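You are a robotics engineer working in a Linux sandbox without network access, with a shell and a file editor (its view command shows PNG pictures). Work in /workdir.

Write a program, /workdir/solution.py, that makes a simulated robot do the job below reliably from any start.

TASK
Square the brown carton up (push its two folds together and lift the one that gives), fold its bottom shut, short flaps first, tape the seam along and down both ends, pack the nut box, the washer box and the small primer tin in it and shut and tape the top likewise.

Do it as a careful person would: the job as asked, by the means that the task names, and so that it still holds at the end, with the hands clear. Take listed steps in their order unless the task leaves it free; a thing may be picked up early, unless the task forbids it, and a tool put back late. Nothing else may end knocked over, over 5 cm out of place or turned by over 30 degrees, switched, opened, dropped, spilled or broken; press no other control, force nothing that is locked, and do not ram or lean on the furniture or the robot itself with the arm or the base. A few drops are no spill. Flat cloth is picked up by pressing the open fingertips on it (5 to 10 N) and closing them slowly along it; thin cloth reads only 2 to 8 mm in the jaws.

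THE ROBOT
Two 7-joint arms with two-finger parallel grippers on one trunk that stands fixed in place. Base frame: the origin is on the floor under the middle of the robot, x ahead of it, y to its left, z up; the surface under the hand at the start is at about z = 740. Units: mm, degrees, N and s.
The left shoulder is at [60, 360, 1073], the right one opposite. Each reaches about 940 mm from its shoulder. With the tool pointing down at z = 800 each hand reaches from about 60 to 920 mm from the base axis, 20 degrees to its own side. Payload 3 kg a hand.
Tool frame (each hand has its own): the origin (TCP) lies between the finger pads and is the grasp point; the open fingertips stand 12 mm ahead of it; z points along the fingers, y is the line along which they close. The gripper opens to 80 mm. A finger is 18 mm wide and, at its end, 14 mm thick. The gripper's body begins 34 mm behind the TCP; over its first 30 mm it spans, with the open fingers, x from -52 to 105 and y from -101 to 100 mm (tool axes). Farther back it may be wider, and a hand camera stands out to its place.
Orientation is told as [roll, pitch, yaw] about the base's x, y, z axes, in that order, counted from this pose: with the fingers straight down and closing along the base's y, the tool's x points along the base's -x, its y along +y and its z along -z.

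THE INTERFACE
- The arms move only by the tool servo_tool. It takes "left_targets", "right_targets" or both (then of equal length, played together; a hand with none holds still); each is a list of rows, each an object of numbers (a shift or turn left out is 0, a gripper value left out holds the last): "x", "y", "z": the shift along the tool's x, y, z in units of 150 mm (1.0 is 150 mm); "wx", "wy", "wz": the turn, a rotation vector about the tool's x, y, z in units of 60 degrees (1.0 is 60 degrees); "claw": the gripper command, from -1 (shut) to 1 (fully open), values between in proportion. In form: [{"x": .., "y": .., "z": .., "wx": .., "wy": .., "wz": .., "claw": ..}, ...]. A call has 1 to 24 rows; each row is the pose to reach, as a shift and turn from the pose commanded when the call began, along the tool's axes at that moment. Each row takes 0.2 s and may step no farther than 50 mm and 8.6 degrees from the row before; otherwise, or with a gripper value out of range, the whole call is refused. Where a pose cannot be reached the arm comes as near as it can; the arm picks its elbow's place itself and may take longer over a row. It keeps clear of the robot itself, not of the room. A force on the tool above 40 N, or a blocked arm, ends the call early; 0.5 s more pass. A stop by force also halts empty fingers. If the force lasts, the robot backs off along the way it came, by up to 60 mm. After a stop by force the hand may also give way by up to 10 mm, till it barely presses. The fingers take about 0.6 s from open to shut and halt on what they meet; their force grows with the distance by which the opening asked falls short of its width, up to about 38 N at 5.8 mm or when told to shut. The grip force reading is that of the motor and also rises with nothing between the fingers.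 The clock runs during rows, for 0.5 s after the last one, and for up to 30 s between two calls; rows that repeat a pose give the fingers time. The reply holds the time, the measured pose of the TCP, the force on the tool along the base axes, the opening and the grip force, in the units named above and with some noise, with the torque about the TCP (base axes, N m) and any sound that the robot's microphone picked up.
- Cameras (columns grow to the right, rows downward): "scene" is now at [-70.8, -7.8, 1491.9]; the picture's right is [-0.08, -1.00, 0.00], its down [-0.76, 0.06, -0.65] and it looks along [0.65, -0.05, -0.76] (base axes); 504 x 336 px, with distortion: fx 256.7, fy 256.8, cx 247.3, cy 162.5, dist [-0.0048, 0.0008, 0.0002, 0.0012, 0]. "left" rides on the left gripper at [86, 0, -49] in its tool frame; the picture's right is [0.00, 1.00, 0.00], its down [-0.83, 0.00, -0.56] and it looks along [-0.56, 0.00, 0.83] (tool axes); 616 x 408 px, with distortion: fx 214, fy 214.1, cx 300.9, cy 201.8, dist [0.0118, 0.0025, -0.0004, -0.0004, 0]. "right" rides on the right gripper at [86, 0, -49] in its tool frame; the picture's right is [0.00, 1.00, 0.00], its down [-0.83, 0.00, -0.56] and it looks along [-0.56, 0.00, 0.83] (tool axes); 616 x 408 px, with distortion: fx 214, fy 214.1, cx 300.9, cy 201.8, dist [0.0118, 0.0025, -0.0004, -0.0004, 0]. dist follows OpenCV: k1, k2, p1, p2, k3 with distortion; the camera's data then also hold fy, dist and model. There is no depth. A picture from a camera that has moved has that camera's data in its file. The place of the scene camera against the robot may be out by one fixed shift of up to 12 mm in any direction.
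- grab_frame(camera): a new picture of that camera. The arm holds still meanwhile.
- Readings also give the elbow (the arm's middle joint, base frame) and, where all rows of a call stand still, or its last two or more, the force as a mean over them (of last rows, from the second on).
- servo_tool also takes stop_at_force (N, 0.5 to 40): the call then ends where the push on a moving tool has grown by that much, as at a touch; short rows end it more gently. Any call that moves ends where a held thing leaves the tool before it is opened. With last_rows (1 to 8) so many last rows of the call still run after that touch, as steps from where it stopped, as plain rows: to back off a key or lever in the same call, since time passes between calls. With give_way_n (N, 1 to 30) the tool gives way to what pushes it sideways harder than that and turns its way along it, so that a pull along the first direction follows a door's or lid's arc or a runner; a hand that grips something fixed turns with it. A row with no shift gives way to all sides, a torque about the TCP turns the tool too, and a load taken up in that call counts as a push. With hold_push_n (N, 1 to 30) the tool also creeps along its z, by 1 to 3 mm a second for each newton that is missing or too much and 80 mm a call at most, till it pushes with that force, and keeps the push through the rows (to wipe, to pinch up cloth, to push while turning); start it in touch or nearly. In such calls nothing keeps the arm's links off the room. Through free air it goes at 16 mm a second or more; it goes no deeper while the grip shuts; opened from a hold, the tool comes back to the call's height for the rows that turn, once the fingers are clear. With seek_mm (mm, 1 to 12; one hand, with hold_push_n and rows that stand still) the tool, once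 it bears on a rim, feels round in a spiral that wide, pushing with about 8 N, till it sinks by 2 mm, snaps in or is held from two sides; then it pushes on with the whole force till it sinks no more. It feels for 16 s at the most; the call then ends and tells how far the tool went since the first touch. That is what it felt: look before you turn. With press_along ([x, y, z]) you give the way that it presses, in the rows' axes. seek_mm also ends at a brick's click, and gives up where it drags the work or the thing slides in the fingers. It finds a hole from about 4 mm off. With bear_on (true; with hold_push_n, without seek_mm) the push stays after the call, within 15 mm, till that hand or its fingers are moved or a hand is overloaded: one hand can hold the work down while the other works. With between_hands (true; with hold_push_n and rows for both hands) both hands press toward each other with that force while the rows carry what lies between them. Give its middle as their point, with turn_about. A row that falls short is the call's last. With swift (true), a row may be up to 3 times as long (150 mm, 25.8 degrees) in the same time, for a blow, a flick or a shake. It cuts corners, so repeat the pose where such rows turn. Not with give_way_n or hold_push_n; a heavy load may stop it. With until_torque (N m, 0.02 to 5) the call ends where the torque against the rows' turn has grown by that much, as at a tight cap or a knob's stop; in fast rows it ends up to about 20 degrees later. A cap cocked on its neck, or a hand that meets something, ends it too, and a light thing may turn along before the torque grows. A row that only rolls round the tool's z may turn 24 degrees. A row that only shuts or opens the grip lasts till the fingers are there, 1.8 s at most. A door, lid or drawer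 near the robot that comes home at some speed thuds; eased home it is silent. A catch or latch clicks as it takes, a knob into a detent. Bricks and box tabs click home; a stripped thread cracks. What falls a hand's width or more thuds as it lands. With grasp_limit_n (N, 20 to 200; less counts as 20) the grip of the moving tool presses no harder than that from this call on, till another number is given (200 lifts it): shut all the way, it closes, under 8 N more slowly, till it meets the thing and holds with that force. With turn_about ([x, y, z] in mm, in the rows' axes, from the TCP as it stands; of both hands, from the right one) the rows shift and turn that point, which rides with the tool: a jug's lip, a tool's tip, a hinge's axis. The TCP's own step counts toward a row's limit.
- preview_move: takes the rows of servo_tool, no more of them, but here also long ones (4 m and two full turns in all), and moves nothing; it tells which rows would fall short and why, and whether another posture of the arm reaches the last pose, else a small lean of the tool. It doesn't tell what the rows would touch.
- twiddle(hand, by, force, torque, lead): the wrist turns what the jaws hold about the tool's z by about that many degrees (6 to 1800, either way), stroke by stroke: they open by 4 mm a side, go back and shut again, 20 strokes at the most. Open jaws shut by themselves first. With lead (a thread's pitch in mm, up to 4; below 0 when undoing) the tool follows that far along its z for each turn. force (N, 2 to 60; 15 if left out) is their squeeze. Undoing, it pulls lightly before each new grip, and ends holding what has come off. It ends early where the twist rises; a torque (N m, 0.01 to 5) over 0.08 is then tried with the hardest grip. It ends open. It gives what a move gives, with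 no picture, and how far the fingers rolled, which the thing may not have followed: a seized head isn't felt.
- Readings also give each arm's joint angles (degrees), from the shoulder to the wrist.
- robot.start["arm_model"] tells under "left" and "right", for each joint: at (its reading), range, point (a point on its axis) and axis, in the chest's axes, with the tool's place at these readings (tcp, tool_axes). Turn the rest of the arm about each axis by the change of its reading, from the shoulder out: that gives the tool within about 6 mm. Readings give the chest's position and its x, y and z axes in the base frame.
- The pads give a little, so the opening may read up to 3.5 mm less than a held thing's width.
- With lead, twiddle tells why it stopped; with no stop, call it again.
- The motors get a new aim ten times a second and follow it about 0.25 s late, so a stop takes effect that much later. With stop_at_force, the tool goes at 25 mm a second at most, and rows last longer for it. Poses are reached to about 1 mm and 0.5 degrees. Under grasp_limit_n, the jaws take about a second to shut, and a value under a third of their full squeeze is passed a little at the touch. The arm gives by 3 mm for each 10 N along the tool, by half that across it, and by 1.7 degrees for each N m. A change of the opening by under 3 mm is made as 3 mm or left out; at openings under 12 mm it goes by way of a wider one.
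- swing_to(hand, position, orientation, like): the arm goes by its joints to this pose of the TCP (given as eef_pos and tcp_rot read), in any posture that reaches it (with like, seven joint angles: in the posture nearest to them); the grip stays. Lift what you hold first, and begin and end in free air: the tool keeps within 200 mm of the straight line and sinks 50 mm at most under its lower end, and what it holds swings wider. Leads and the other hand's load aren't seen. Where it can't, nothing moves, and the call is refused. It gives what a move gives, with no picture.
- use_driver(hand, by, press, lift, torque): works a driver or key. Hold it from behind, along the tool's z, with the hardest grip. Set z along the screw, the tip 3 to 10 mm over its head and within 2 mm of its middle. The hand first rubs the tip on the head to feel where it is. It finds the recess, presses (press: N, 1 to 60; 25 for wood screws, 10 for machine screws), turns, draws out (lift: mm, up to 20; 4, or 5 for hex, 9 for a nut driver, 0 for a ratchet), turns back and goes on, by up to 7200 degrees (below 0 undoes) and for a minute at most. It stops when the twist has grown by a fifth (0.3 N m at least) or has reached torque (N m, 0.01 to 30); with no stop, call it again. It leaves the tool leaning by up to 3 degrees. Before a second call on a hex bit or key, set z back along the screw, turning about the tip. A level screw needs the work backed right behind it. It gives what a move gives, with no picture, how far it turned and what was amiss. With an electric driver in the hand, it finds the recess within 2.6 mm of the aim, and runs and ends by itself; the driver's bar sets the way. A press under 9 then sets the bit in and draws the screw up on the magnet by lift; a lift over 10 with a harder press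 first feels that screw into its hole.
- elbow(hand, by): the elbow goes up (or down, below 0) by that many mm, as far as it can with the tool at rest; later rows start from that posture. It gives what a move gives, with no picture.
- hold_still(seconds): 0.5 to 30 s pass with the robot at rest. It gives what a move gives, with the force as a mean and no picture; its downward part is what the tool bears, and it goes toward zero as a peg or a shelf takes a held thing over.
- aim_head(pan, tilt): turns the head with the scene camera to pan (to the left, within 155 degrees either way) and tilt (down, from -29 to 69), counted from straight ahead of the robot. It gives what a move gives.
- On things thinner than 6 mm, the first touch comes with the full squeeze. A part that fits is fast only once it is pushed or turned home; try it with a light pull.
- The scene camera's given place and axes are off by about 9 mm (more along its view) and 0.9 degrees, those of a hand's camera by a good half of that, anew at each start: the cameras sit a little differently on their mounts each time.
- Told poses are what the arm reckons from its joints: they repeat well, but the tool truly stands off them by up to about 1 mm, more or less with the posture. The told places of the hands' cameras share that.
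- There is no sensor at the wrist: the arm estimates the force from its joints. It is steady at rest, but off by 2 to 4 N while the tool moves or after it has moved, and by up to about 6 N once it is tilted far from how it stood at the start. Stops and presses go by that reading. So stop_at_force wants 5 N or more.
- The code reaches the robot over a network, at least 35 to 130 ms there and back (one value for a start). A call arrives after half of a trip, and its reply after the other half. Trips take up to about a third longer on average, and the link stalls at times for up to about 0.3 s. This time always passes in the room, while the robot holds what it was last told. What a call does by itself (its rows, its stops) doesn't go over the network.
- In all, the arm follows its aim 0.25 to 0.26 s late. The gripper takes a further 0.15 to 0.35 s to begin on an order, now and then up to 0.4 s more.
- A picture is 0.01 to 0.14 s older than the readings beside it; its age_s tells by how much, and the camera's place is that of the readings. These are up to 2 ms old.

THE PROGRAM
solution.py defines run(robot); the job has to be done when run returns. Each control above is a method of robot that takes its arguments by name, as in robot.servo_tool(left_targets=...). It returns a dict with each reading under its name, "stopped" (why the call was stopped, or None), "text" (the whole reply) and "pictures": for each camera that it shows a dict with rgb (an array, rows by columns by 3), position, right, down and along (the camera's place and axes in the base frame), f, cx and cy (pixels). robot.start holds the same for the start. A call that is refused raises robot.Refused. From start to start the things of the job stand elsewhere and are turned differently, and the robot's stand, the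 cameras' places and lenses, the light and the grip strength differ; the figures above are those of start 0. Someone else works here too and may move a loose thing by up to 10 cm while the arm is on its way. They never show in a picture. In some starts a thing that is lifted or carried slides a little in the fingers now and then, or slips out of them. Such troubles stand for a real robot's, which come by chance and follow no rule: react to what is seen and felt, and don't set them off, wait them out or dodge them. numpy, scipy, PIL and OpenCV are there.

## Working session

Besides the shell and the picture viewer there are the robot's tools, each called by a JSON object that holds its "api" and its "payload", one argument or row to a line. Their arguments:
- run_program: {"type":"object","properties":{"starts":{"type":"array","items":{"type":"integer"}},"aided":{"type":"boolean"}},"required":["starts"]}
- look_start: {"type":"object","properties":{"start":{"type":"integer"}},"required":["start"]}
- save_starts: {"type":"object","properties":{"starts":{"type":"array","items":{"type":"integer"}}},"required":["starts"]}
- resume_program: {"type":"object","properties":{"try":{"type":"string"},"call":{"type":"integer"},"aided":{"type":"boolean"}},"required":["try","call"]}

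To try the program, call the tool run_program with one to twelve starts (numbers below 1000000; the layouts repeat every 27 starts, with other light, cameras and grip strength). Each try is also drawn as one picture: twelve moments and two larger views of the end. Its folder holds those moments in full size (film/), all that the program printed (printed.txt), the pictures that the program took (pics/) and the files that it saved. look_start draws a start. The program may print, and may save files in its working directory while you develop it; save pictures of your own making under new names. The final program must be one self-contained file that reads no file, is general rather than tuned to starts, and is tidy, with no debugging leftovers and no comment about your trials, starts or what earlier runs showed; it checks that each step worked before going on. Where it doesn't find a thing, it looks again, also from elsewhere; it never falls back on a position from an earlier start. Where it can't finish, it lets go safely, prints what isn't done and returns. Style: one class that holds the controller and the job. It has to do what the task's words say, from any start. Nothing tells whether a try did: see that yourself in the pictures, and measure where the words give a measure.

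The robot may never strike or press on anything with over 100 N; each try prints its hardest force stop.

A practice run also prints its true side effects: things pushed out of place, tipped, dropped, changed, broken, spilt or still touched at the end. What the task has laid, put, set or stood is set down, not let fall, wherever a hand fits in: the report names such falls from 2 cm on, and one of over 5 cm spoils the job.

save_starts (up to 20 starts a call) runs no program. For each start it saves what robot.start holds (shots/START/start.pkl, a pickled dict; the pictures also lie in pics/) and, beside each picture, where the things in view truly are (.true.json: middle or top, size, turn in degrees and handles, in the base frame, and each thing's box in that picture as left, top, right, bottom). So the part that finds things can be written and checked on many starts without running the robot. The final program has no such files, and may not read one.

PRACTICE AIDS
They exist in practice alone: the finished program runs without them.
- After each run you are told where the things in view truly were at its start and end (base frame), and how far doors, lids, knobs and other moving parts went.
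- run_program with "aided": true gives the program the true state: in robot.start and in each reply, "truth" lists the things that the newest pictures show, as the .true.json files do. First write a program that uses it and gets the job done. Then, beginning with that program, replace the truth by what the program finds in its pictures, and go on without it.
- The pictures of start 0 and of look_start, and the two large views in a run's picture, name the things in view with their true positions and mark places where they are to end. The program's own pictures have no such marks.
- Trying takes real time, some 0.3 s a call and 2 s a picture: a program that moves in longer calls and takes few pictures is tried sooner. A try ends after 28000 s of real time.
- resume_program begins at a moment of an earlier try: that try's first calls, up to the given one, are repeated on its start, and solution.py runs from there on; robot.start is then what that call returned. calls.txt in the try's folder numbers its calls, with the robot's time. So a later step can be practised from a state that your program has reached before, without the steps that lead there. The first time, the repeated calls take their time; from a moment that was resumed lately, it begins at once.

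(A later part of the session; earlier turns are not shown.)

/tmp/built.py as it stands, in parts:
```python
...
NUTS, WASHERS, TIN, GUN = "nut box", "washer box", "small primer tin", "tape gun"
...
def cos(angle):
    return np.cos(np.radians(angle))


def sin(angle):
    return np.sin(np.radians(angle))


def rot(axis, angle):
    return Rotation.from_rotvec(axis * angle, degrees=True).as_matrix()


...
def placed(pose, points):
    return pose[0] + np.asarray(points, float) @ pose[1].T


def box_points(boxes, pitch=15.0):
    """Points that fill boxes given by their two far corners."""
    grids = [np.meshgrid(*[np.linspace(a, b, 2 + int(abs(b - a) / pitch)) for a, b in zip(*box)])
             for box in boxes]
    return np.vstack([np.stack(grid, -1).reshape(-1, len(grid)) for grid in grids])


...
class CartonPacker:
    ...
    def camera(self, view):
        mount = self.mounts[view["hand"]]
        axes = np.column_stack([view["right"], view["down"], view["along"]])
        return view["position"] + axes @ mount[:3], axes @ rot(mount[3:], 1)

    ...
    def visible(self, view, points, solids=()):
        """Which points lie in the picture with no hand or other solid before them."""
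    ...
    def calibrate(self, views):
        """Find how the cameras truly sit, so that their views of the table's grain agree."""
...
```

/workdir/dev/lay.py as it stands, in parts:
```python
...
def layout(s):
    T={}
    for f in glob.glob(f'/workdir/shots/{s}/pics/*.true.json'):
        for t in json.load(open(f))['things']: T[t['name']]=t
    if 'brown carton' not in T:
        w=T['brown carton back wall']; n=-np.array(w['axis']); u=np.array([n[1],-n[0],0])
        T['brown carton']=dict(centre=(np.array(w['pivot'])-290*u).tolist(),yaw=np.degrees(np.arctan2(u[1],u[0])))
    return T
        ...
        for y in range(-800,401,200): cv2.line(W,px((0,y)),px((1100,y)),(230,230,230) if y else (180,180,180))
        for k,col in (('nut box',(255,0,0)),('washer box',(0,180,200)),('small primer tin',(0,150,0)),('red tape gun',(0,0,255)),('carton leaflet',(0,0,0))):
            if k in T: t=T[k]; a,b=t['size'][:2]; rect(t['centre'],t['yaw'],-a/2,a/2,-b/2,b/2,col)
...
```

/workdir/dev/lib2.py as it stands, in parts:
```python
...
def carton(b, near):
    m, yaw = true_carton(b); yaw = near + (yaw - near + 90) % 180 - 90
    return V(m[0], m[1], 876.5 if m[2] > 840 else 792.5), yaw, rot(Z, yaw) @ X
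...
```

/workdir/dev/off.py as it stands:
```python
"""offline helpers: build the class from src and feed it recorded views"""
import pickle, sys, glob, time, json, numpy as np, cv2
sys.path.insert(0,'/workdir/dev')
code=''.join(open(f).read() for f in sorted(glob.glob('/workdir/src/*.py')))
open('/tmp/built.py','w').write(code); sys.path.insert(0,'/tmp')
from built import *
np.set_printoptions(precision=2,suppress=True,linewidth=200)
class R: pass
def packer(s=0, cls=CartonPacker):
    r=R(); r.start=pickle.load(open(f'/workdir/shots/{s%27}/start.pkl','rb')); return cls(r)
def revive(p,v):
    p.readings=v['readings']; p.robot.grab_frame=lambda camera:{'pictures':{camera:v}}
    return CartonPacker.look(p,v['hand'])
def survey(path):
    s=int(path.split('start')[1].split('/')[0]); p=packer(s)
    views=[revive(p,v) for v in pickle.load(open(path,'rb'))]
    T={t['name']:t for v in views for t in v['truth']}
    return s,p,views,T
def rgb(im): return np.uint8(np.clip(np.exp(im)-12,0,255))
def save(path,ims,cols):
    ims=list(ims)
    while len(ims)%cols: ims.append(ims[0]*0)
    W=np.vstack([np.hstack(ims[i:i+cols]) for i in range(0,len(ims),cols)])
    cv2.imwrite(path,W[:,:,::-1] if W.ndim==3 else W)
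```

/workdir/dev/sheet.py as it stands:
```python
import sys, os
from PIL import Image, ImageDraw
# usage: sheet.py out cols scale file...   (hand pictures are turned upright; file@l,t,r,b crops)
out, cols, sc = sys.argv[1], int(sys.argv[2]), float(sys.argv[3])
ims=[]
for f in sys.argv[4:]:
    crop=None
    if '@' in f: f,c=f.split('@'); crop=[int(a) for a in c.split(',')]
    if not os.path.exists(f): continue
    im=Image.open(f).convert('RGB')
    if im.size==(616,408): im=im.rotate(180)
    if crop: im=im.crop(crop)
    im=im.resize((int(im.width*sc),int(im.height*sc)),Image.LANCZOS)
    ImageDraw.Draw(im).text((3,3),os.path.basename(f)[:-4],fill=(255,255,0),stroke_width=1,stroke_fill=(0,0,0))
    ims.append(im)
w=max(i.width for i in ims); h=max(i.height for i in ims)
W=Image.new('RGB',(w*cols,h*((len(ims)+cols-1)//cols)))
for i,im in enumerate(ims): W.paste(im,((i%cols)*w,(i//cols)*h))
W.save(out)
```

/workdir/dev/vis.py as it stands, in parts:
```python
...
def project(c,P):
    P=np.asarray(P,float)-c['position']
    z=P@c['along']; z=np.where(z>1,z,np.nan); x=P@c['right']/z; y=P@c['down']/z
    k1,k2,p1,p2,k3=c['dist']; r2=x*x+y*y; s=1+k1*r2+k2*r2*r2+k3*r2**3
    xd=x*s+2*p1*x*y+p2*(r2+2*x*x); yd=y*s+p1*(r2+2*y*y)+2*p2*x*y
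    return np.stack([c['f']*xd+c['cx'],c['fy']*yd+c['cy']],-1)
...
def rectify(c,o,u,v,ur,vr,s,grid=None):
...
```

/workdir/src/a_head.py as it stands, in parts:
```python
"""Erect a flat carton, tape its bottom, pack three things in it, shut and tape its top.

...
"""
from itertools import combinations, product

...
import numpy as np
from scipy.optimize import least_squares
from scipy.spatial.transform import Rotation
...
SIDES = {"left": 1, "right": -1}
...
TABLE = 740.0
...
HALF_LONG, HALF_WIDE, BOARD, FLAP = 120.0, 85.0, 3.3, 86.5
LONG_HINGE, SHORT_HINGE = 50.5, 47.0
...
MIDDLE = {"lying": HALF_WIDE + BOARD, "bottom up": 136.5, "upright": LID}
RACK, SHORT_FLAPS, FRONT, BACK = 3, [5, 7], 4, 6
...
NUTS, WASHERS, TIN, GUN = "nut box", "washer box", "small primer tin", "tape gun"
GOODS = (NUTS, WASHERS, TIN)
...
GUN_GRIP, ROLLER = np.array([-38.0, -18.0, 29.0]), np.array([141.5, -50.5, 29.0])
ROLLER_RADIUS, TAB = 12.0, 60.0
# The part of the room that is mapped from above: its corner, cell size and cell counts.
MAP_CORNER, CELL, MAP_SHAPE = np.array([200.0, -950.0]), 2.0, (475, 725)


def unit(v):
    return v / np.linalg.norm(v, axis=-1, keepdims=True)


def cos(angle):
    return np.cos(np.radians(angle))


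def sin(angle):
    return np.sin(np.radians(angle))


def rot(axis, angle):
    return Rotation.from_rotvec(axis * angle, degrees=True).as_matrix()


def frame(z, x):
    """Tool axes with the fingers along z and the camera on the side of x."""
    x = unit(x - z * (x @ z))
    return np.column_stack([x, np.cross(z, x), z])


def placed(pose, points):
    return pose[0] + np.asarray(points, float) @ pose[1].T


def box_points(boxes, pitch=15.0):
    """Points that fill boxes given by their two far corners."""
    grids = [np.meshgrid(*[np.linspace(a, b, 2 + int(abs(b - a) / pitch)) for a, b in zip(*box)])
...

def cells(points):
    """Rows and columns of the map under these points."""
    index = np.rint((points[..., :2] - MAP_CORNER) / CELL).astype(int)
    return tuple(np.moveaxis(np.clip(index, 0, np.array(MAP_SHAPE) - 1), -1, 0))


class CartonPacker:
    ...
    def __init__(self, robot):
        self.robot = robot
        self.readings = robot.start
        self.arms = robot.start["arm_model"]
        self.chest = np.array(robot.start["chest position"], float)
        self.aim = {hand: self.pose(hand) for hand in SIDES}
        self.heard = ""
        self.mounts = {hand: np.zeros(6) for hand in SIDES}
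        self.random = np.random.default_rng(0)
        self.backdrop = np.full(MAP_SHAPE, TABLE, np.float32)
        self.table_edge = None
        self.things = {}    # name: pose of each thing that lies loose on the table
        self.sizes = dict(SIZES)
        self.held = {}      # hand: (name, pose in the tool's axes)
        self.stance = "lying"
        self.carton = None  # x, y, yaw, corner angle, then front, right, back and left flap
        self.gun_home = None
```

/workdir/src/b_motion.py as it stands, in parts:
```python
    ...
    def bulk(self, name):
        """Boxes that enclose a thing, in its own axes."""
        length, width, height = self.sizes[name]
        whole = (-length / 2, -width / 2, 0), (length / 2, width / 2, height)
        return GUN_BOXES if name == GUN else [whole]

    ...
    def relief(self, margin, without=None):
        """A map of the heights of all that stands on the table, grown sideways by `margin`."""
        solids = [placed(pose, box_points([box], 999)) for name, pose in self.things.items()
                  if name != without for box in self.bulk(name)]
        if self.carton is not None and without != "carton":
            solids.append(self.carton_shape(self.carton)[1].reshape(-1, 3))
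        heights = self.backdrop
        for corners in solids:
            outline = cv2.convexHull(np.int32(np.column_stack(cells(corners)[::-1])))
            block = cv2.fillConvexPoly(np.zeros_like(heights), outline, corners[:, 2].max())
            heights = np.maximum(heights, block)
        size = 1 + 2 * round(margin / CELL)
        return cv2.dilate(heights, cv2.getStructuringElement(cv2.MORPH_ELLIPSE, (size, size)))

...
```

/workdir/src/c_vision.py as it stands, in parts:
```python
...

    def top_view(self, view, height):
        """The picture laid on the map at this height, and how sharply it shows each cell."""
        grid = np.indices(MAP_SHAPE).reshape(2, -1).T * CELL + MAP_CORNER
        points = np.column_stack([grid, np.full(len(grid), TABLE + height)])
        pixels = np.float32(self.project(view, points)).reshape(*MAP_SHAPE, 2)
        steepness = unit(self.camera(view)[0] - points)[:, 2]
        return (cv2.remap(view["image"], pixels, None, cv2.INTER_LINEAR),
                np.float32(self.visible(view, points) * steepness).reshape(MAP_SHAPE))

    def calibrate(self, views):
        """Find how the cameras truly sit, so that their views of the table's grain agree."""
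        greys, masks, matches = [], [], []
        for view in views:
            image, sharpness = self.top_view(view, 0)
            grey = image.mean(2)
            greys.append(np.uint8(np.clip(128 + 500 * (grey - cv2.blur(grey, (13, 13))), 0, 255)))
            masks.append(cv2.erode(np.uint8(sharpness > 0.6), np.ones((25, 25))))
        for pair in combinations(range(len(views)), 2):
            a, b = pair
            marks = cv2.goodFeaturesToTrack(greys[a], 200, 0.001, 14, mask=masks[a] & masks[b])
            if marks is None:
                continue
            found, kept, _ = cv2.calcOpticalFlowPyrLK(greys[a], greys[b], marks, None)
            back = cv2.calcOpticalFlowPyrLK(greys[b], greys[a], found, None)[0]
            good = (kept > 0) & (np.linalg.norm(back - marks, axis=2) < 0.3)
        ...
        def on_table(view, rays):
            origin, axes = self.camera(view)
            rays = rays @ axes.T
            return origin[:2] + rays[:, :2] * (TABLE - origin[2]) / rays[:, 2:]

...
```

View /workdir/pics/a.png

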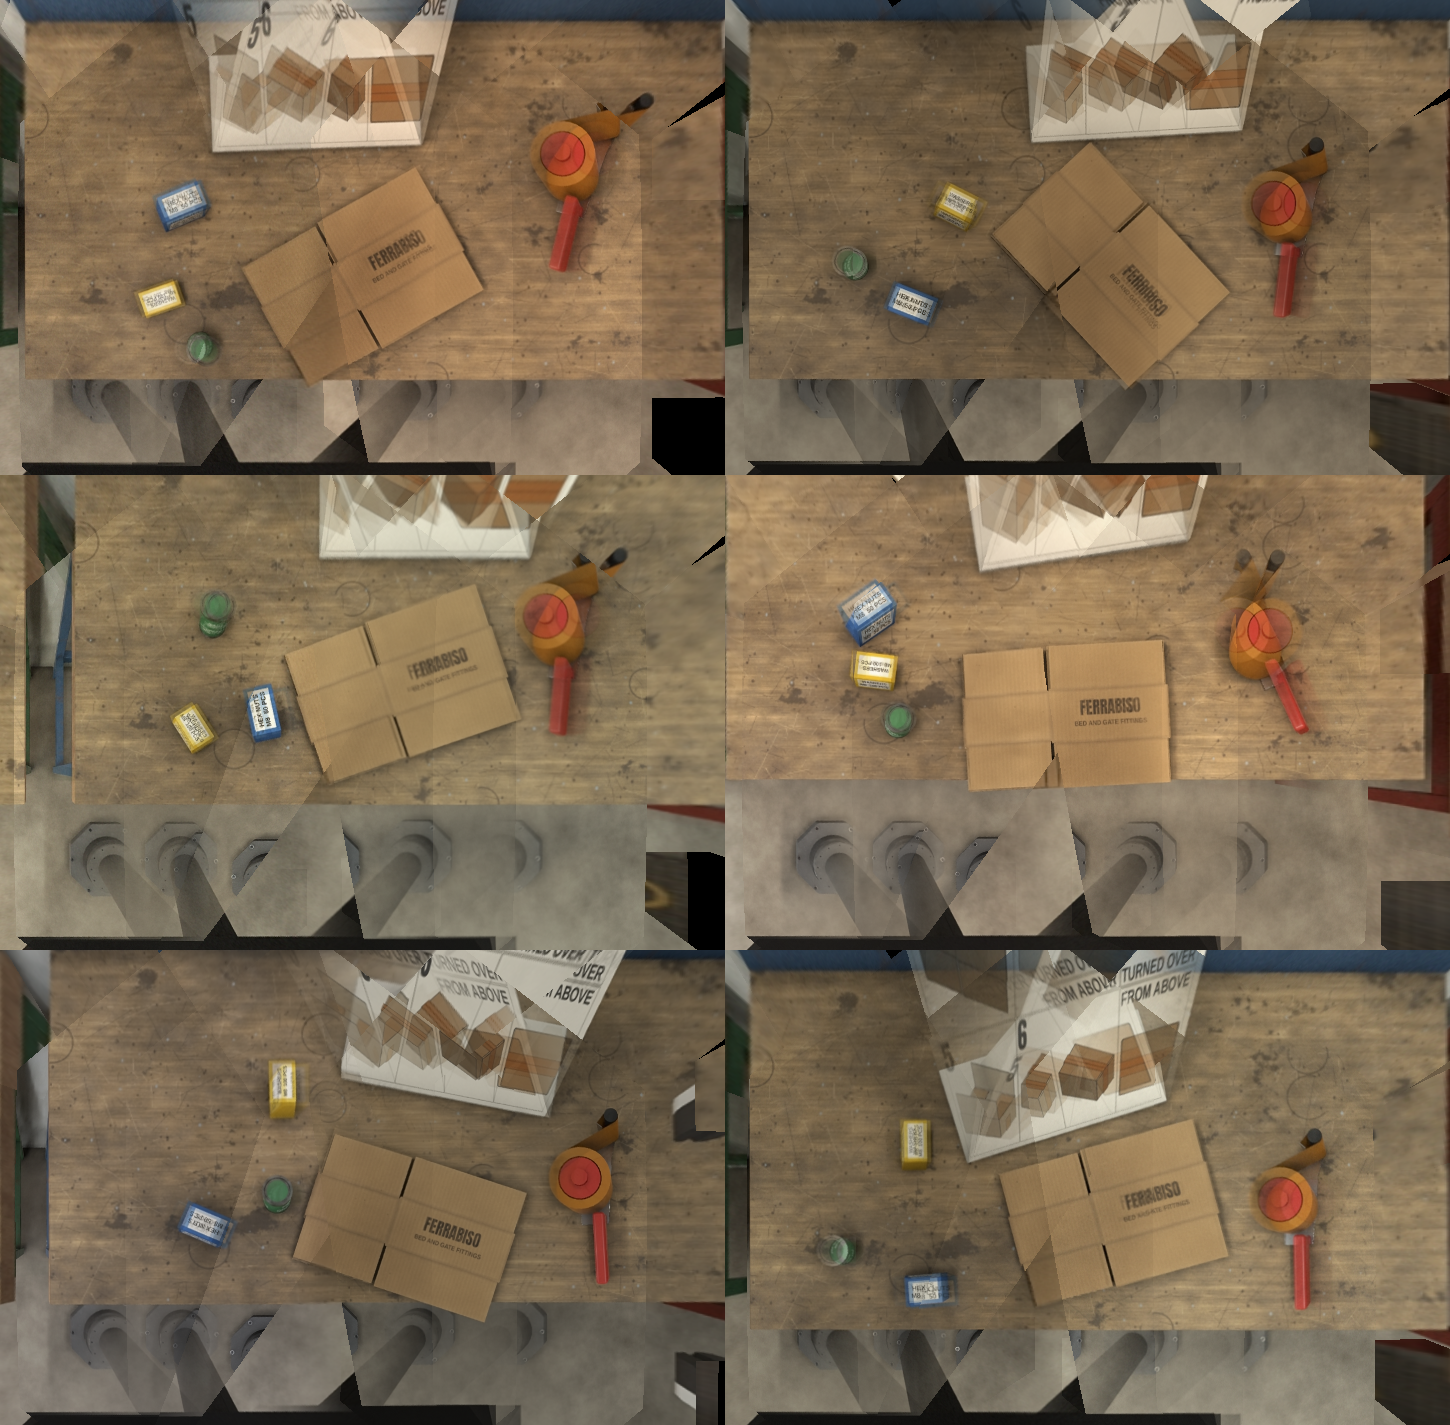

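```bash
cd /workdir; sed -i "s/T={t\['name'\]:t for v/T={t['name'].replace('red ',''):t for v/" dev/off.py; cat >> dev/off.py <<'E'
def tpose(t): return np.r_[t['centre'][:2],740.], rot(Z,t['yaw'])
def flat(T):
    if 'brown carton' not in T:
        w=T['brown carton back wall']; n=-np.array(w['axis']); u=np.array([n[1],-n[0],0])
        T['brown carton']=dict(centre=(np.array(w['pivot'])-290*u).tolist(),yaw=np.degrees(np.arctan2(u[1],u[0])))
    c=np.array(T['brown carton']['centre']); w=np.array(T['brown carton back wall']['pivot'])-c
    return np.array([c[0],c[1],np.degrees(np.arctan2(w[1],w[0])),2,0,0,0,0])
E
cat > /tmp/t2.py <<'E'
import sys; sys.path.insert(0,'/workdir/dev')
from off import *
import vis
def samp(p,v,P):
    ok=p.visible(v,P)
    if ok.mean()<0.3: return None
    px=np.float32(p.project(v,P[ok]))[None]; c=np.median(cv2.remap(v['image'],px,None,1)[0],0)
    return np.array([c[0]-c[1],c[1]-c[2],c.mean()])
ring=lambda c,r:np.array(c)+r*np.array([[cos(a),sin(a),0] for a in range(0,360,20)])
for path in sorted(glob.glob('/workdir/runs/05[34]*/survey.pkl')):
    s,p,views,T=survey(path); p.calibrate(views); flat(T)
    tab=[samp(p,v,box_points([((560,v['position'][1]-300,740),(800,v['position'][1]+300,740))],20)) for v in views]
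    for tag,name,P in (('red',GUN,ring((37.5,9,55),25)),('orange',GUN,ring((37.5,9,53),46)),('handle',GUN,box_points([((-140,-20,50),(-30,-16,50))]))):
        P=placed(tpose(T[name]),P); o=np.argsort([np.linalg.norm(v['position']-P[0]) for v in views])
        print('  ',tag,*[(c-tab[i]) for i in o if (c:=samp(p,views[i],P)) is not None][:2],end='')
    print()
    if s==6:
        ims=[]
        for name,h,ur,vr,sc in (('brown carton',10,(-140,310),(-150,150),2.4),(GUN,53,(-170,170),(-80,80),1080/340)):
            o,A=tpose(T[name]); v=dict(views[3 if name!=GUN else 1]); v['position'],ax=p.camera(v); v['right'],v['down'],v['along']=ax.T
            ims.append(vis.rectify(v,o+h*Z,A[:,0],A[:,1],ur,vr,sc,20)[:,:1080])
        vis.save('/workdir/pics/a.png',np.vstack(ims))
E
python3 /tmp/t2.py; ls runs/*/k_hov_*png runs/*/k_grip_*png runs/*/gun_r.png | tr '\n' ' '
```

```text
   red [ 0.8  -0.11 -0.22] [ 0.77 -0.12 -0.25]   orange [ 0.21  0.48 -0.03] [ 0.2   0.43 -0.07]   handle [ 0.78 -0.12 -0.17] [ 0.51 -0.09 -0.15]
   red [ 0.76 -0.17 -0.17] [ 0.72 -0.17 -0.17]   orange [ 0.19  0.43 -0.01] [ 0.18  0.39 -0.02]   handle [ 0.7  -0.18 -0.08] [ 0.49 -0.2   0.05]
   red [ 0.79 -0.13 -0.26] [ 0.76 -0.13 -0.26]   orange [ 0.21  0.45 -0.09] [ 0.21  0.42 -0.1 ]   handle [ 0.77 -0.15 -0.21] [ 0.57 -0.13 -0.16]
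   red [ 0.77 -0.14 -0.26] [ 0.8  -0.14 -0.26]   orange [ 0.2   0.43 -0.1 ] [ 0.2   0.46 -0.09]   handle [ 0.79 -0.14 -0.2 ] [ 0.6  -0.11 -0.15]
   red [ 0.74 -0.16 -0.2 ] [ 0.62 -0.09 -0.17]   orange [ 0.19  0.44 -0.03] [ 0.14  0.26 -0.06]   handle [ 0.71 -0.18 -0.1 ] [-0.03  0.    0.03]
   red [ 0.78 -0.14 -0.16] [ 0.59 -0.18 -0.07]   orange [ 0.22  0.47 -0.01] [0.15 0.35 0.02]   handle [ 0.74 -0.18 -0.09] [ 0.36 -0.16  0.03]
runs/027_start6/gun_r.png runs/034_start7/gun_r.png runs/044_start7/k_grip_nut_l.png runs/044_start7/k_hov_nut_l.png runs/045_start7/k_grip_nut_l.png runs/045_start7/k_hov_nut_l.png runs/051_start7/k_grip_nut_l.png runs/051_start7/k_grip_sma_l.png runs/051_start7/k_grip_was_l.png runs/051_start7/k_hov_nut_l.png runs/051_start7/k_hov_sma_l.png runs/051_start7/k_hov_was_l.png runs/052_start7/k_grip_sma_l.png runs/052_start7/k_hov_sma_l.png 
```

View /workdir/pics/a.png

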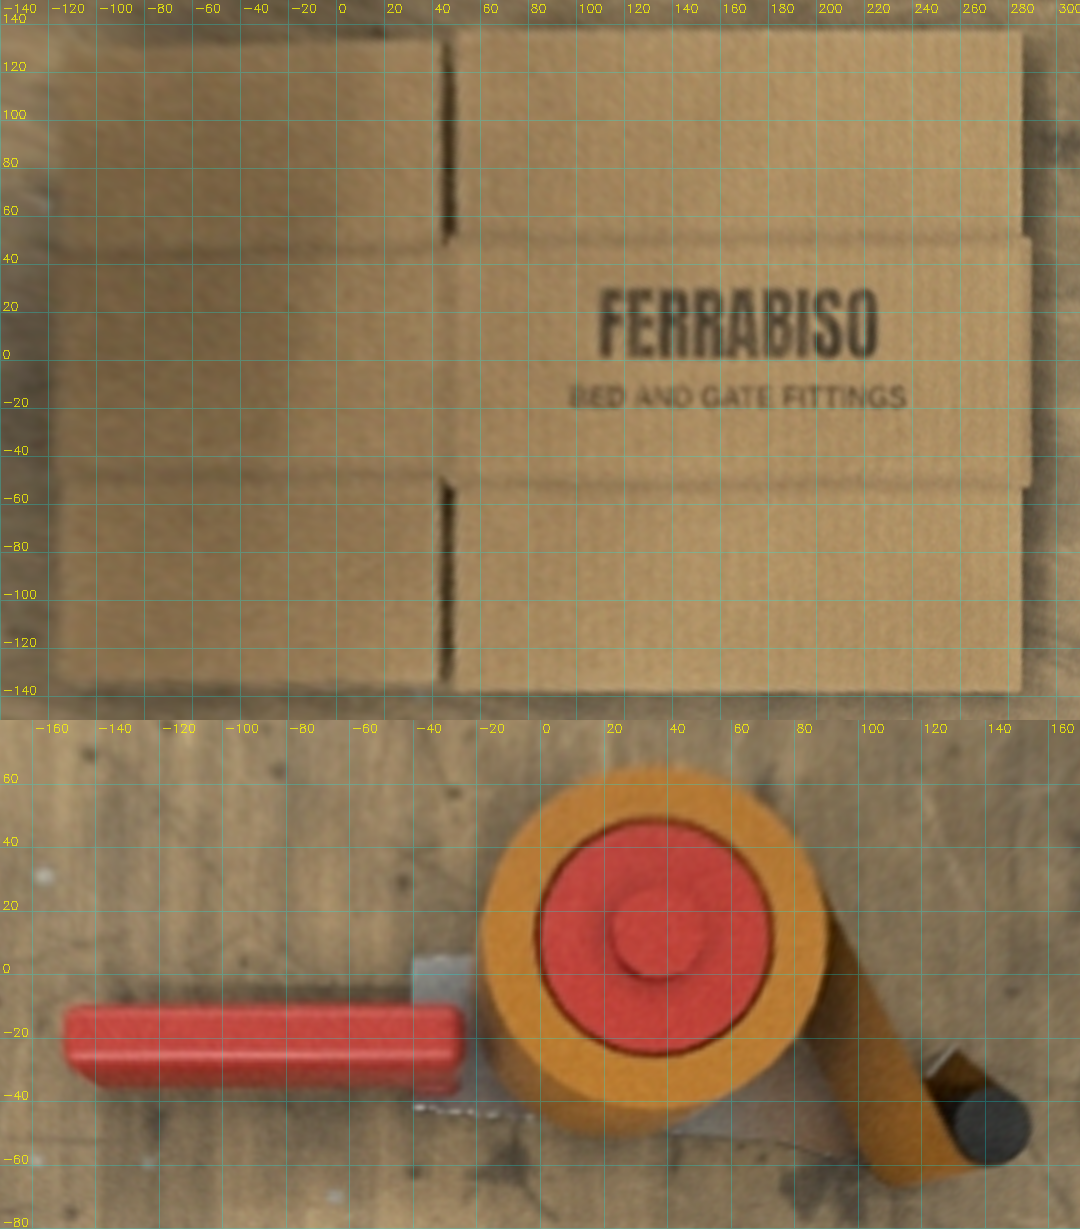

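```bash
cd /workdir; R=runs/051_start7; python3 dev/sheet.py pics/a.png 3 0.85 $R/k_hov_nut_l.png $R/k_hov_was_l.png $R/k_hov_sma_l.png $R/k_over_nut_l.png $R/k_grip_was_l.png runs/052_start7/k_over_sma_l.png runs/034_start7/gun_r.png $R/k_out_was_l.png runs/052_start7/k_out_sma_l.png
```

```text
(no output)
```

View /workdir/pics/a.png

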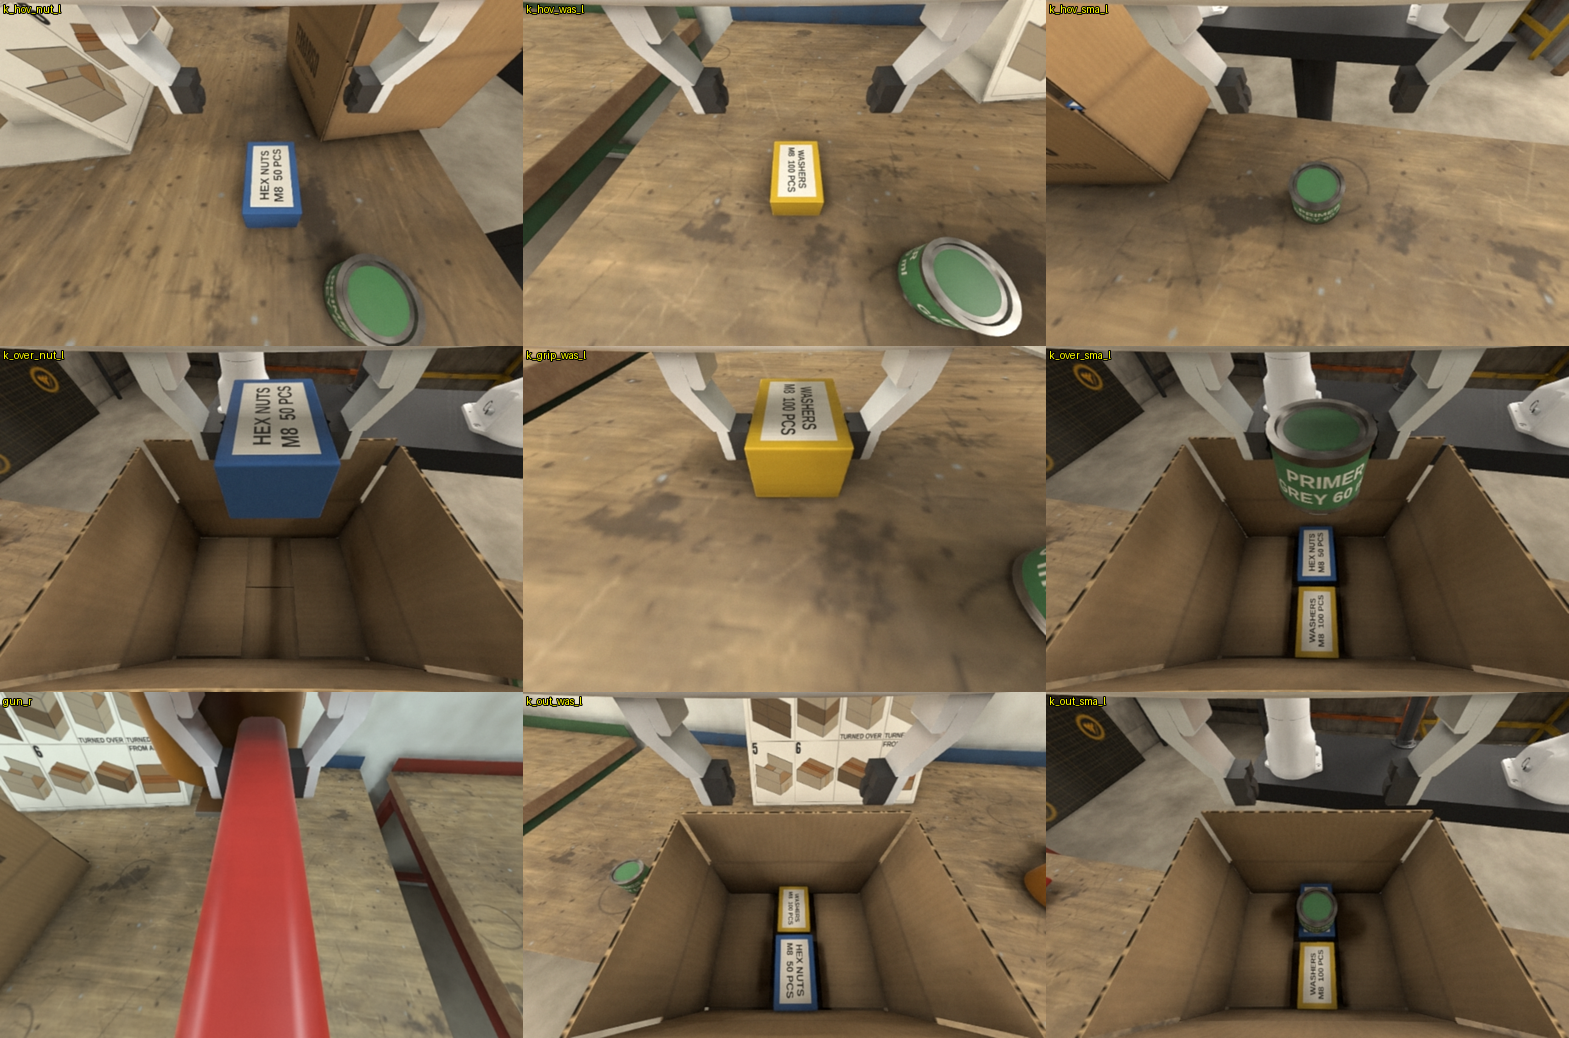

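```bash
cd /workdir; python3 - <<'E'
p='/workdir/src/a_head.py'; s=open(p).read()
s=s.replace('''MAP_CORNER, CELL, MAP_SHAPE = np.array([200.0, -950.0]), 2.0, (475, 725)
''','''MAP_CORNER, CELL, MAP_SHAPE = np.array([200.0, -950.0]), 2.0, (475, 725)
MAP_GRID = (np.indices(MAP_SHAPE).reshape(2, -1).T * CELL + MAP_CORNER) @ np.eye(2, 3) + TABLE * Z

# Colours as log(red / green) and log(green / blue), counted from the colour of the table.
COLOURS = {"brown": (0, 0), "grey": (-0.14, -0.19), "blue": (-0.48, -0.58), "green": (-0.45, 0.06),
           "yellow": (0.02, 0.66), "red": (0.7, -0.14), "orange": (0.2, 0.42)}
LAYERS = [*COLOURS, "dark", "plain"]

# How things look from above: the height and yaws to search, and rectangles for each layer.
PATTERNS = {
    "flat carton": (11, range(-176, 0, 3), [
        ("dark", [((50, 55), (50, 130))]), ("dark", [((50, -130), (50, -55))]),
        ("dark", [((115, 5), (225, 28))]),
        ("plain", [((-110, -125), (35, 125)), ((65, -125), (280, -30)), ((65, 40), (280, 125))])]),
    "leaflet": (0, range(-30, 31, 2), [
        ("grey", [((2, -208), (24, 208))]),
        ("brown", [((-24, -208), (-2, 208)), ((-4, -250), (10, -220)), ((-4, 220), (10, 250))])]),
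    NUTS: (38, range(0, 180, 10), [
        ("grey", [((-30, -17), (30, 17))]), ("blue", [((38, -22), (38, 22)), ((-38, 23), (38, 23))]),
        ("blue", [((-38, -22), (-38, 22)), ((-38, -23), (38, -23))])]),
    WASHERS: (32, range(0, 180, 10), [
        ("grey", [((-26, -15), (26, 15))]), ("yellow", [((34, -20), (34, 20)), ((-34, 21), (34, 21))]),
        ("yellow", [((-34, -20), (-34, 20)), ((-34, -21), (34, -21))])]),
    TIN: (40, [0], [
        ("green", [((-13, -13), (13, 13))]),
        ("grey", [((24, -8), (24, 8)), ((-24, -8), (-24, 8)), ((-8, 24), (8, 24)), ((-8, -24), (8, -24))])]),
    GUN: (52, range(-180, 180, 4), [
        ("red", [((14, -15), (62, 33))]), ("red", [((-148, -26), (-28, -10))]),
        ("orange", [((83, -6), (83, 24)), ((-8, -6), (-8, 24)), ((23, 55), (53, 55)), ((23, -37), (53, -37))])]),
}
''')
s=s.replace('''def cells(points):''','''@cache
def box_edges(box, pitch):
    """Short strokes, as pairs of points, along the edges of a box."""
    strokes = []
    for axis, (low, high) in enumerate(zip(*box)):
        stations = [set(ends) for ends in zip(*box)]
        stations[axis] = np.linspace(low, high, 2 + int((high - low) / pitch))[1:-1]
        strokes += [(point, point + np.eye(3)[axis]) for point in product(*stations)]
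    return np.array(strokes)


def ring(centre, radius):
    """Short strokes along a level circle."""
    angles = np.arange(0, 360, 10)[:, None] + np.array([0, 1])
    return centre + radius * np.stack([cos(angles), sin(angles), 0 * angles], -1)


def standing(x, y, yaw):
    """The pose of a thing that stands on the table."""
    return np.array([x, y, TABLE]), rot(Z, yaw)


def cells(points):''')
s=s.replace("from itertools","from functools import cache\nfrom itertools")
s=s.replace('''        self.random =''','''        self.table_colour = {}
        self.random =''')
s=s.replace("        self.table_edge = None\n","        self.table_edge = None\n        self.on_table = None\n")
open(p,'w').write(s)

p='/workdir/src/c_vision.py'; s=open(p).read()
a=s.index("    def top_view"); b=s.index("    def calibrate")
s=s[:a]+'''    def layers(self, view):
        """For each pixel: which colour it has, and whether it is near print or on a plain face."""
        colour = -np.diff(view["image"]) - self.table_colour[view["hand"]]
        nearest = np.linalg.norm(colour[:, :, None] - list(COLOURS.values()), axis=3).argmin(2)
        grey = cv2.GaussianBlur(view["image"].mean(2), None, 0.8)
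        dark = cv2.dilate(cv2.morphologyEx(grey, cv2.MORPH_BLACKHAT, np.ones((9, 9))), np.ones((5, 5)))
        rough = cv2.blur(np.abs(grey - cv2.blur(grey, (9, 9))), (5, 5))
        return np.float32(np.dstack([np.eye(len(COLOURS))[nearest], np.clip(dark / 0.3, 0, 1) ** 2,
                                     (nearest == 0) * np.exp(-rough / np.median(rough))]))

    def top_view(self, view, image, height):
        """An image of this view laid on the map at a height, and how steeply each cell is seen."""
        points = MAP_GRID + height * Z
        pixels = np.float32(self.project(view, points)).reshape(*MAP_SHAPE, 2)
        steepness = self.visible(view, points) * unit(self.camera(view)[0] - points)[:, 2]
        return cv2.remap(image, pixels, None, cv2.INTER_LINEAR), steepness.reshape(MAP_SHAPE)

    def mosaic(self, views, height):
        """The layers on the map, each cell from the views that look down on it most steeply."""
        total, weights = 0, 1e-7
        for view in views:
            layers, steepness = self.top_view(view, self.layers(view), height)
            weight = np.float32(steepness[:, :, None] ** 12)
            total, weights = total + weight * layers, weights + weight
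        return dict(zip(LAYERS, cv2.split(total / weights)))

    def find(self, name, views):
        """Where on the table a thing's pattern matches best: (match from 0 to 1, [x, y, yaw])."""
        height, yaws, pattern = PATTERNS[name]
        layers, found = self.mosaic(views, height), []
        for yaw in yaws:
            match = self.on_table
            for layer, rectangles in pattern:
                steps = np.rint(box_points(rectangles, CELL) @ rot(Z, -yaw)[:2, :2] / CELL).astype(int)
                reach = np.abs(steps).max()
                kernel = np.zeros((2 * reach + 1,) * 2, np.float32)
                np.add.at(kernel, tuple(steps.T + reach), 1 / len(steps))
                match = match * cv2.filter2D(layers[layer], -1, kernel, borderType=cv2.BORDER_CONSTANT)
            found.append((match.max(), *MAP_GRID[match.argmax(), :2], yaw))
        return max(found)[0] ** (1 / len(pattern)), np.array(max(found)[1:])

'''+s[b:]
s=s.replace('''            image, sharpness = self.top_view(view, 0)
            grey = image.mean(2)
''','''            grey, steepness = self.top_view(view, view["image"].mean(2), 0)
''').replace("np.uint8(sharpness > 0.6), np.ones((25, 25))","np.uint8(bare & (steepness > 0.55)), np.ones((21, 21))").replace('''        greys, masks, matches = [], [], []
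''','''        bare = self.on_table & (self.relief(12) < TABLE + 1)
        greys, masks, matches = [], [], []
''')
s+='''    # ------------------------------------------------------------------ shapes

    def carton_shape(self, carton):
        """The carton's edges as strokes, and its walls and flaps as (pose, box) pairs."""
        (origin, axes), slant = standing(*carton[:3]), HALF_WIDE * rot(Z, carton[RACK]) @ X
        if self.stance == "lying":
            axes = axes @ rot(X, 90)
            origin = origin + BOARD * Z + axes @ slant
        else:
            origin = origin + MIDDLE[self.stance] * Z
        plates = []
        for wall, middle in enumerate((-slant, HALF_LONG * X, slant, -HALF_LONG * X)):
            half, hinge = (HALF_WIDE, SHORT_HINGE) if wall % 2 else (HALF_LONG, LONG_HINGE)
            place = origin + axes @ middle
            turn = axes @ rot(Z, 180 * (wall // 2) + carton[RACK] * (wall % 2))
            plates.append(((place, turn), ((-half, -BOARD, -hinge), (half, 0, hinge))))
            for end, angle in ((0, carton[FRONT + wall]), (180, 90 * (self.stance == "upright"))):
                facing = turn @ rot(Y, end)
                plates.append(((place + hinge * facing[:, 2], facing @ rot(X, -angle)),
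                               ((3 - half, -BOARD, 0), (half - 3, 0, FLAP))))
        return np.vstack([placed(pose, box_edges(box, 12)) for pose, box in plates]), plates

    def thing_shape(self, name, pose):
        """A loose thing's edges as strokes, and the boxes that hide those at its back."""
        length, width, height = self.sizes[name]
        if name == GUN:
            box = ((-153, -29, 8), (-24, -7, 48))
            strokes = [box_edges(box, 6), ring((37.5, 9, 53), 53.5), ring((37.5, 9, 53), 37.5),
                       ring(ROLLER + 26 * Z, ROLLER_RADIUS)]
        elif name == TIN:
            box = ((-21, -21, 0), (21, 21, height - 2))
            strokes = [ring(height * Z, 27), ring(height * Z, 19.5), ring(0 * Z, 27)]
        else:
            box = self.bulk(name)[0]
            label = (-0.4 * length, -0.4 * width, height), (0.4 * length, 0.4 * width, height)
            strokes = [box_edges(box, 5), box_edges(label, 5)]
        return placed(pose, np.vstack(strokes)), [(pose, box)]

    def edge_profiles(self, view, strokes):
        """How much the picture changes across each stroke, at each of OFFSETS beside it."""
        pixels = self.project(view, strokes[:, 0])
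        along = unit(self.project(view, strokes[:, 1]) - pixels)
        across = along[:, ::-1] * (1, -1)
        line = pixels[:, None] + OFFSETS[:, None] * across[:, None]
        shades = np.mean([cv2.remap(view["image"], np.float32(line + k * along[:, None]), None,
                                    cv2.INTER_LINEAR, borderMode=cv2.BORDER_REPLICATE)
                          for k in (-3, -1.5, 0, 1.5, 3)], axis=0)
        slopes = np.gradient(shades, OFFSETS, axis=1)
        change = np.hypot(slopes.mean(2), 1.5 * np.linalg.norm(np.diff(slopes), axis=2))
        return change / (change + 0.06), pixels, across

    def fit(self, shape, guess, spread, views, rounds=3):
        """Vary a shape's parameters, by about `spread`, till its edges lie on those in the views.

        Gives how clearly the pictures show edges there, and the parameters.
        """
        spread, contrast = np.array(spread, float), 0.0
        for width in (1, 0.4, 0.15)[:rounds]:
            strokes, solids = shape(guess)
            varied = [shape(guess + step)[0][:, 0] for step in np.diag(spread / 100)]
            profiles, slopes = [], []
            for view in views:
                seen = self.visible(view, strokes[:, 0], solids)
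                if seen.any():
                    profile, pixels, across = self.edge_profiles(view, strokes[seen])
                    profiles += list(profile)
                    slopes += zip(*[100 * np.sum((self.project(view, points[seen]) - pixels) * across, 1)
                                    for points in varied])
            if len(profiles) < 30:
                return 0.0, guess
            profiles, slopes = np.float32(profiles), np.array(slopes) / (OFFSETS[1] - OFFSETS[0])
            rows, middle = np.arange(len(profiles)), len(OFFSETS) // 2
            mean, scatter = np.zeros(len(guess)), width ** 2 * np.eye(len(guess))
            for _ in range(12):
                tries = self.random.multivariate_normal(mean, scatter, 500)
                shifts = tries @ slopes.T
                blurred = gaussian_filter1d(profiles, max(1.0, 0.25 * shifts.std(0).mean()))
                columns = np.clip(np.rint(shifts).astype(int) + middle, 0, 2 * middle)
                score = blurred[rows, columns].mean(1) - 5e-4 * np.sum(tries ** 2, 1)
                best = tries[np.argsort(score)[-40:]]
                mean, scatter = best.mean(0), 0.25 * scatter + 0.75 * np.cov(best.T)
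            guess = guess + mean * spread
            contrast = score.max() - profiles[:, middle - 24:middle + 25].mean()
        return contrast, guess

'''
open(p,'w').write(s)
p='/workdir/src/a_head.py'; s=open(p).read()
s=s.replace('''LAYERS = [*COLOURS, "dark", "plain"]
''','''LAYERS = [*COLOURS, "dark", "plain"]
OFFSETS = np.linspace(-50, 50, 201)
''').replace("from scipy.optimize","from scipy.ndimage import gaussian_filter1d\nfrom scipy.optimize")
open(p,'w').write(s)
p='/workdir/src/b_motion.py'; s=open(p).read()
s=s.replace('''            solids.append(self.carton_shape(self.carton)[1].reshape(-1, 3))''','''            solids.append(self.carton_shape(self.carton)[0][:, 0])''')
open(p,'w').write(s)
E
cat > /tmp/t3.py <<'E'
import sys; sys.path.insert(0,'/workdir/dev')
from off import *
from lay import layout
for path in sorted(glob.glob('/workdir/runs/05[34]*/survey.pkl')):
    s,p,views,T=survey(path); t=time.time(); tc=flat(T)
    for h in SIDES:
        p.table_colour[h]=np.median(np.vstack([-np.diff(im[st>0.75][ MAP_GRID[(st>0.75).ravel(),0]>560]) for v in views if v['hand']==h for im,st in [p.top_view(v,v['image'],0)]]),0)
    brown=p.mosaic(views,0)['brown']
    row=np.argmax(brown[:,125:625].mean(1)>0.5); p.table_edge=200+2*row
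    col=brown[row+5:row+150].mean(0); left=np.r_[np.nonzero((col<0.25)&(np.arange(725)>500))[0],725][0]
    p.on_table=np.zeros(MAP_SHAPE,bool); p.on_table[row:row+350,:left]=1
    print(s,'edge',p.table_edge,'left',left*2-950,'leaf',*p.find('leaflet',views),layout(s).get('carton leaflet',{}).get('centre'),layout(s).get('carton leaflet',{}).get('yaw'))
    o,A=standing(*p.find('leaflet',views)[1]); x,y,_=((MAP_GRID-o)@A).T; p.backdrop+=(np.clip(2*x+8,0,270)*(abs(y)<215+x/2)).reshape(MAP_SHAPE)
    m,c=p.find('flat carton',views); p.carton=np.r_[c,2,0,0,0,0]; F={}
    for n in (*GOODS,GUN): F[n]=p.find(n,views); p.things[n]=standing(*F[n][1])
    for k in range(2):
        r=p.calibrate(views); print('   cal',len(r),np.percentile(abs(r),[25,50,75]),*p.mounts.values())
    q,f=p.fit(p.carton_shape,p.carton,(6,6,2,0,0,0,0,0),views); print('   carton %.2f'%m,c-tc[:3],'%.2f'%q,(f-tc)[:3])
    for n in F:
        q,f=p.fit(lambda a:p.thing_shape(n,standing(*a)),F[n][1],(5,5,5*(n!=TIN)),views); tr=np.r_[T[n]['centre'][:2],T[n]['yaw']*(n!=TIN)]
        w=lambda e:(e+90)%180-90
        print('   %s %.2f'%(n[:5],F[n][0]),w(F[n][1]-tr),'%.2f'%q,w(f-tr),end='')
    print('  t',round(time.time()-t))
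E
python3 /tmp/t3.py
```

```text
0 edge 388 left 464 leaf 0.897566 [ 848. -142.    6.] None None
   cal 632 [0.12 0.27 0.52] [-2.88  2.04 -6.16 -0.49 -0.13 -0.42] [ 2.46 -2.    7.83 -0.56 -0.05 -0.32]
   cal 638 [0.15 0.32 0.56] [-2.58  2.28 -6.02 -0.45 -0.16 -0.43] [ 2.61 -1.76  7.73 -0.52 -0.06 -0.34]
   carton 0.86 [-1.    6.   -0.86] 0.25 [-1.25  0.71  0.12]
   nut b 0.75 [-1.  2. -2.] 0.26 [-1.24 -0.36  0.82]   washe 0.68 [5. 0. 1.] 0.27 [ 0.62 -0.62 -0.5 ]   small 0.68 [3. 1. 0.] 0.24 [ 0.21 -0.82  0.  ]   tape  0.98 [ 3. -4.  2.] 0.26 [-1.1   2.76 -0.12]  t 30
12 edge 390 left 466 leaf 0.9151189 [ 866. -328.    4.] None None
   cal 606 [0.05 0.12 0.24] [ 5.03  2.3   4.53  0.48 -0.31 -0.21] [ 2.07  1.82 -4.52 -0.39  0.29  0.17]
   cal 620 [0.07 0.14 0.27] [ 5.02  2.37  4.51  0.49 -0.31 -0.21] [ 2.18  1.32 -4.35 -0.46  0.27  0.22]
   carton 0.87 [-1.   0.   0.1] 0.29 [ 0.91 -0.61 -0.24]
   nut b 0.78 [2. 0. 2.] 0.30 [0.92 0.83 1.03]   washe 0.84 [ 4. -1. -3.] 0.27 [0.7  1.83 0.37]   small 0.91 [0. 1. 0.] 0.30 [0.91 1.62 0.  ]   tape  0.95 [ 0. -5.  3.] 0.29 [ 0.65  0.18 -0.52]  t 27
17 edge 492 left 352 leaf 0.9676857 [ 982. -348.    0.] None None
   cal 448 [0.07 0.14 0.28] [-1.1  -3.17 -5.11  0.43 -0.09  0.04] [-4.76 -0.27  2.94  0.19 -0.02  0.43]
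   cal 436 [0.07 0.16 0.28] [-1.11 -3.29 -5.08  0.42 -0.08  0.03] [-4.73 -0.17  2.85  0.2  -0.03  0.43]
   carton 0.84 [1.  3.  0.5] 0.26 [ 1.17  0.27 -0.08]
   nut b 0.86 [ 2.  9. -2.] 0.24 [0.51 0.7  0.52]   washe 0.58 [-3.  3. -3.] 0.26 [ 0.06 -0.22  0.11]   small 0.65 [-2.  8.  0.] 0.25 [-0.39  0.27  0.  ]   tape  0.97 [2. 0. 1.] 0.27 [ 0.66  0.73 -0.24]  t 28
19 edge 536 left 500 leaf 0.80494606 [ 994. -224.    6.] None None
   cal 372 [0.07 0.15 0.33] [-0.95 -2.19  6.38  0.59 -0.44 -0.58] [ 3.85 -1.62 10.74 -0.15  0.48  0.19]
   cal 338 [0.09 0.17 0.34] [-1.05 -2.04  6.2   0.6  -0.43 -0.58] [ 3.81 -1.58 10.76 -0.14  0.48  0.19]
   carton 0.76 [-3.    6.    0.83] 0.30 [ 1.3  -0.13 -0.13]
   nut b 0.71 [5. 4. 5.] 0.26 [0.31 0.96 0.21]   washe 0.74 [12. -2. -3.] 0.25 [ 0.93  0.96 -0.82]   small 0.81 [2. 2. 0.] 0.28 [0.94 1.04 0.  ]   tape  0.92 [ 2. -1.  4.] 0.27 [-0.67 -0.37  0.32]  t 28
26 edge 440 left 400 leaf 0.96882063 [ 868. -388.  -12.] None None
   cal 546 [0.07 0.19 0.38] [ 4.72 -3.1  -1.57  0.02  0.42 -0.13] [ 0.4  -4.09  1.06  0.2  -0.11 -0.02]
   cal 602 [0.08 0.2  0.38] [ 4.58 -2.99 -1.66  0.03  0.44 -0.13] [ 0.5  -3.98  1.17  0.22 -0.12 -0.02]
   carton 0.85 [-6.    1.    1.25] 0.28 [0.01 0.3  0.11]
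   nut b 0.75 [6. 0. 3.] 0.30 [-0.63 -0.05  1.06]   washe 0.74 [-9. -2. -1.] 0.30 [ 1.18  2.26 -0.68]   small 0.94 [ 6. -2.  0.] 0.25 [0.41 1.1  0.  ]   tape  1.00 [-1.  2.  1.] 0.28 [-1.28  0.66  0.22]  t 29
6 edge 386 left 462 leaf 0.8886568 [ 778. -188.   14.] None None
   cal 500 [0.07 0.14 0.3 ] [-1.55 -0.28  6.55 -0.36  0.16  0.08] [ 5.69 -1.8  -7.04  0.25  0.47 -0.14]
   cal 534 [0.08 0.19 0.37] [-1.5  -0.48  6.67 -0.38  0.15  0.09] [ 5.93 -1.86 -7.09  0.25  0.44 -0.16]
   carton 0.80 [-3. -4. -2.] 0.25 [ 0.76  0.91 -0.19]
   nut b 0.81 [-3. -3.  6.] 0.31 [-0.06 -0.08  0.58]   washe 0.63 [ 5.  4. -1.] 0.25 [ 0.93 -0.22  0.23]   small 0.87 [0. 1. 0.] 0.28 [-0.06 -0.56  0.  ]   tape  0.95 [ 3.  2. -1.] 0.25 [-0.66  3.23 -0.25]  t 28
```

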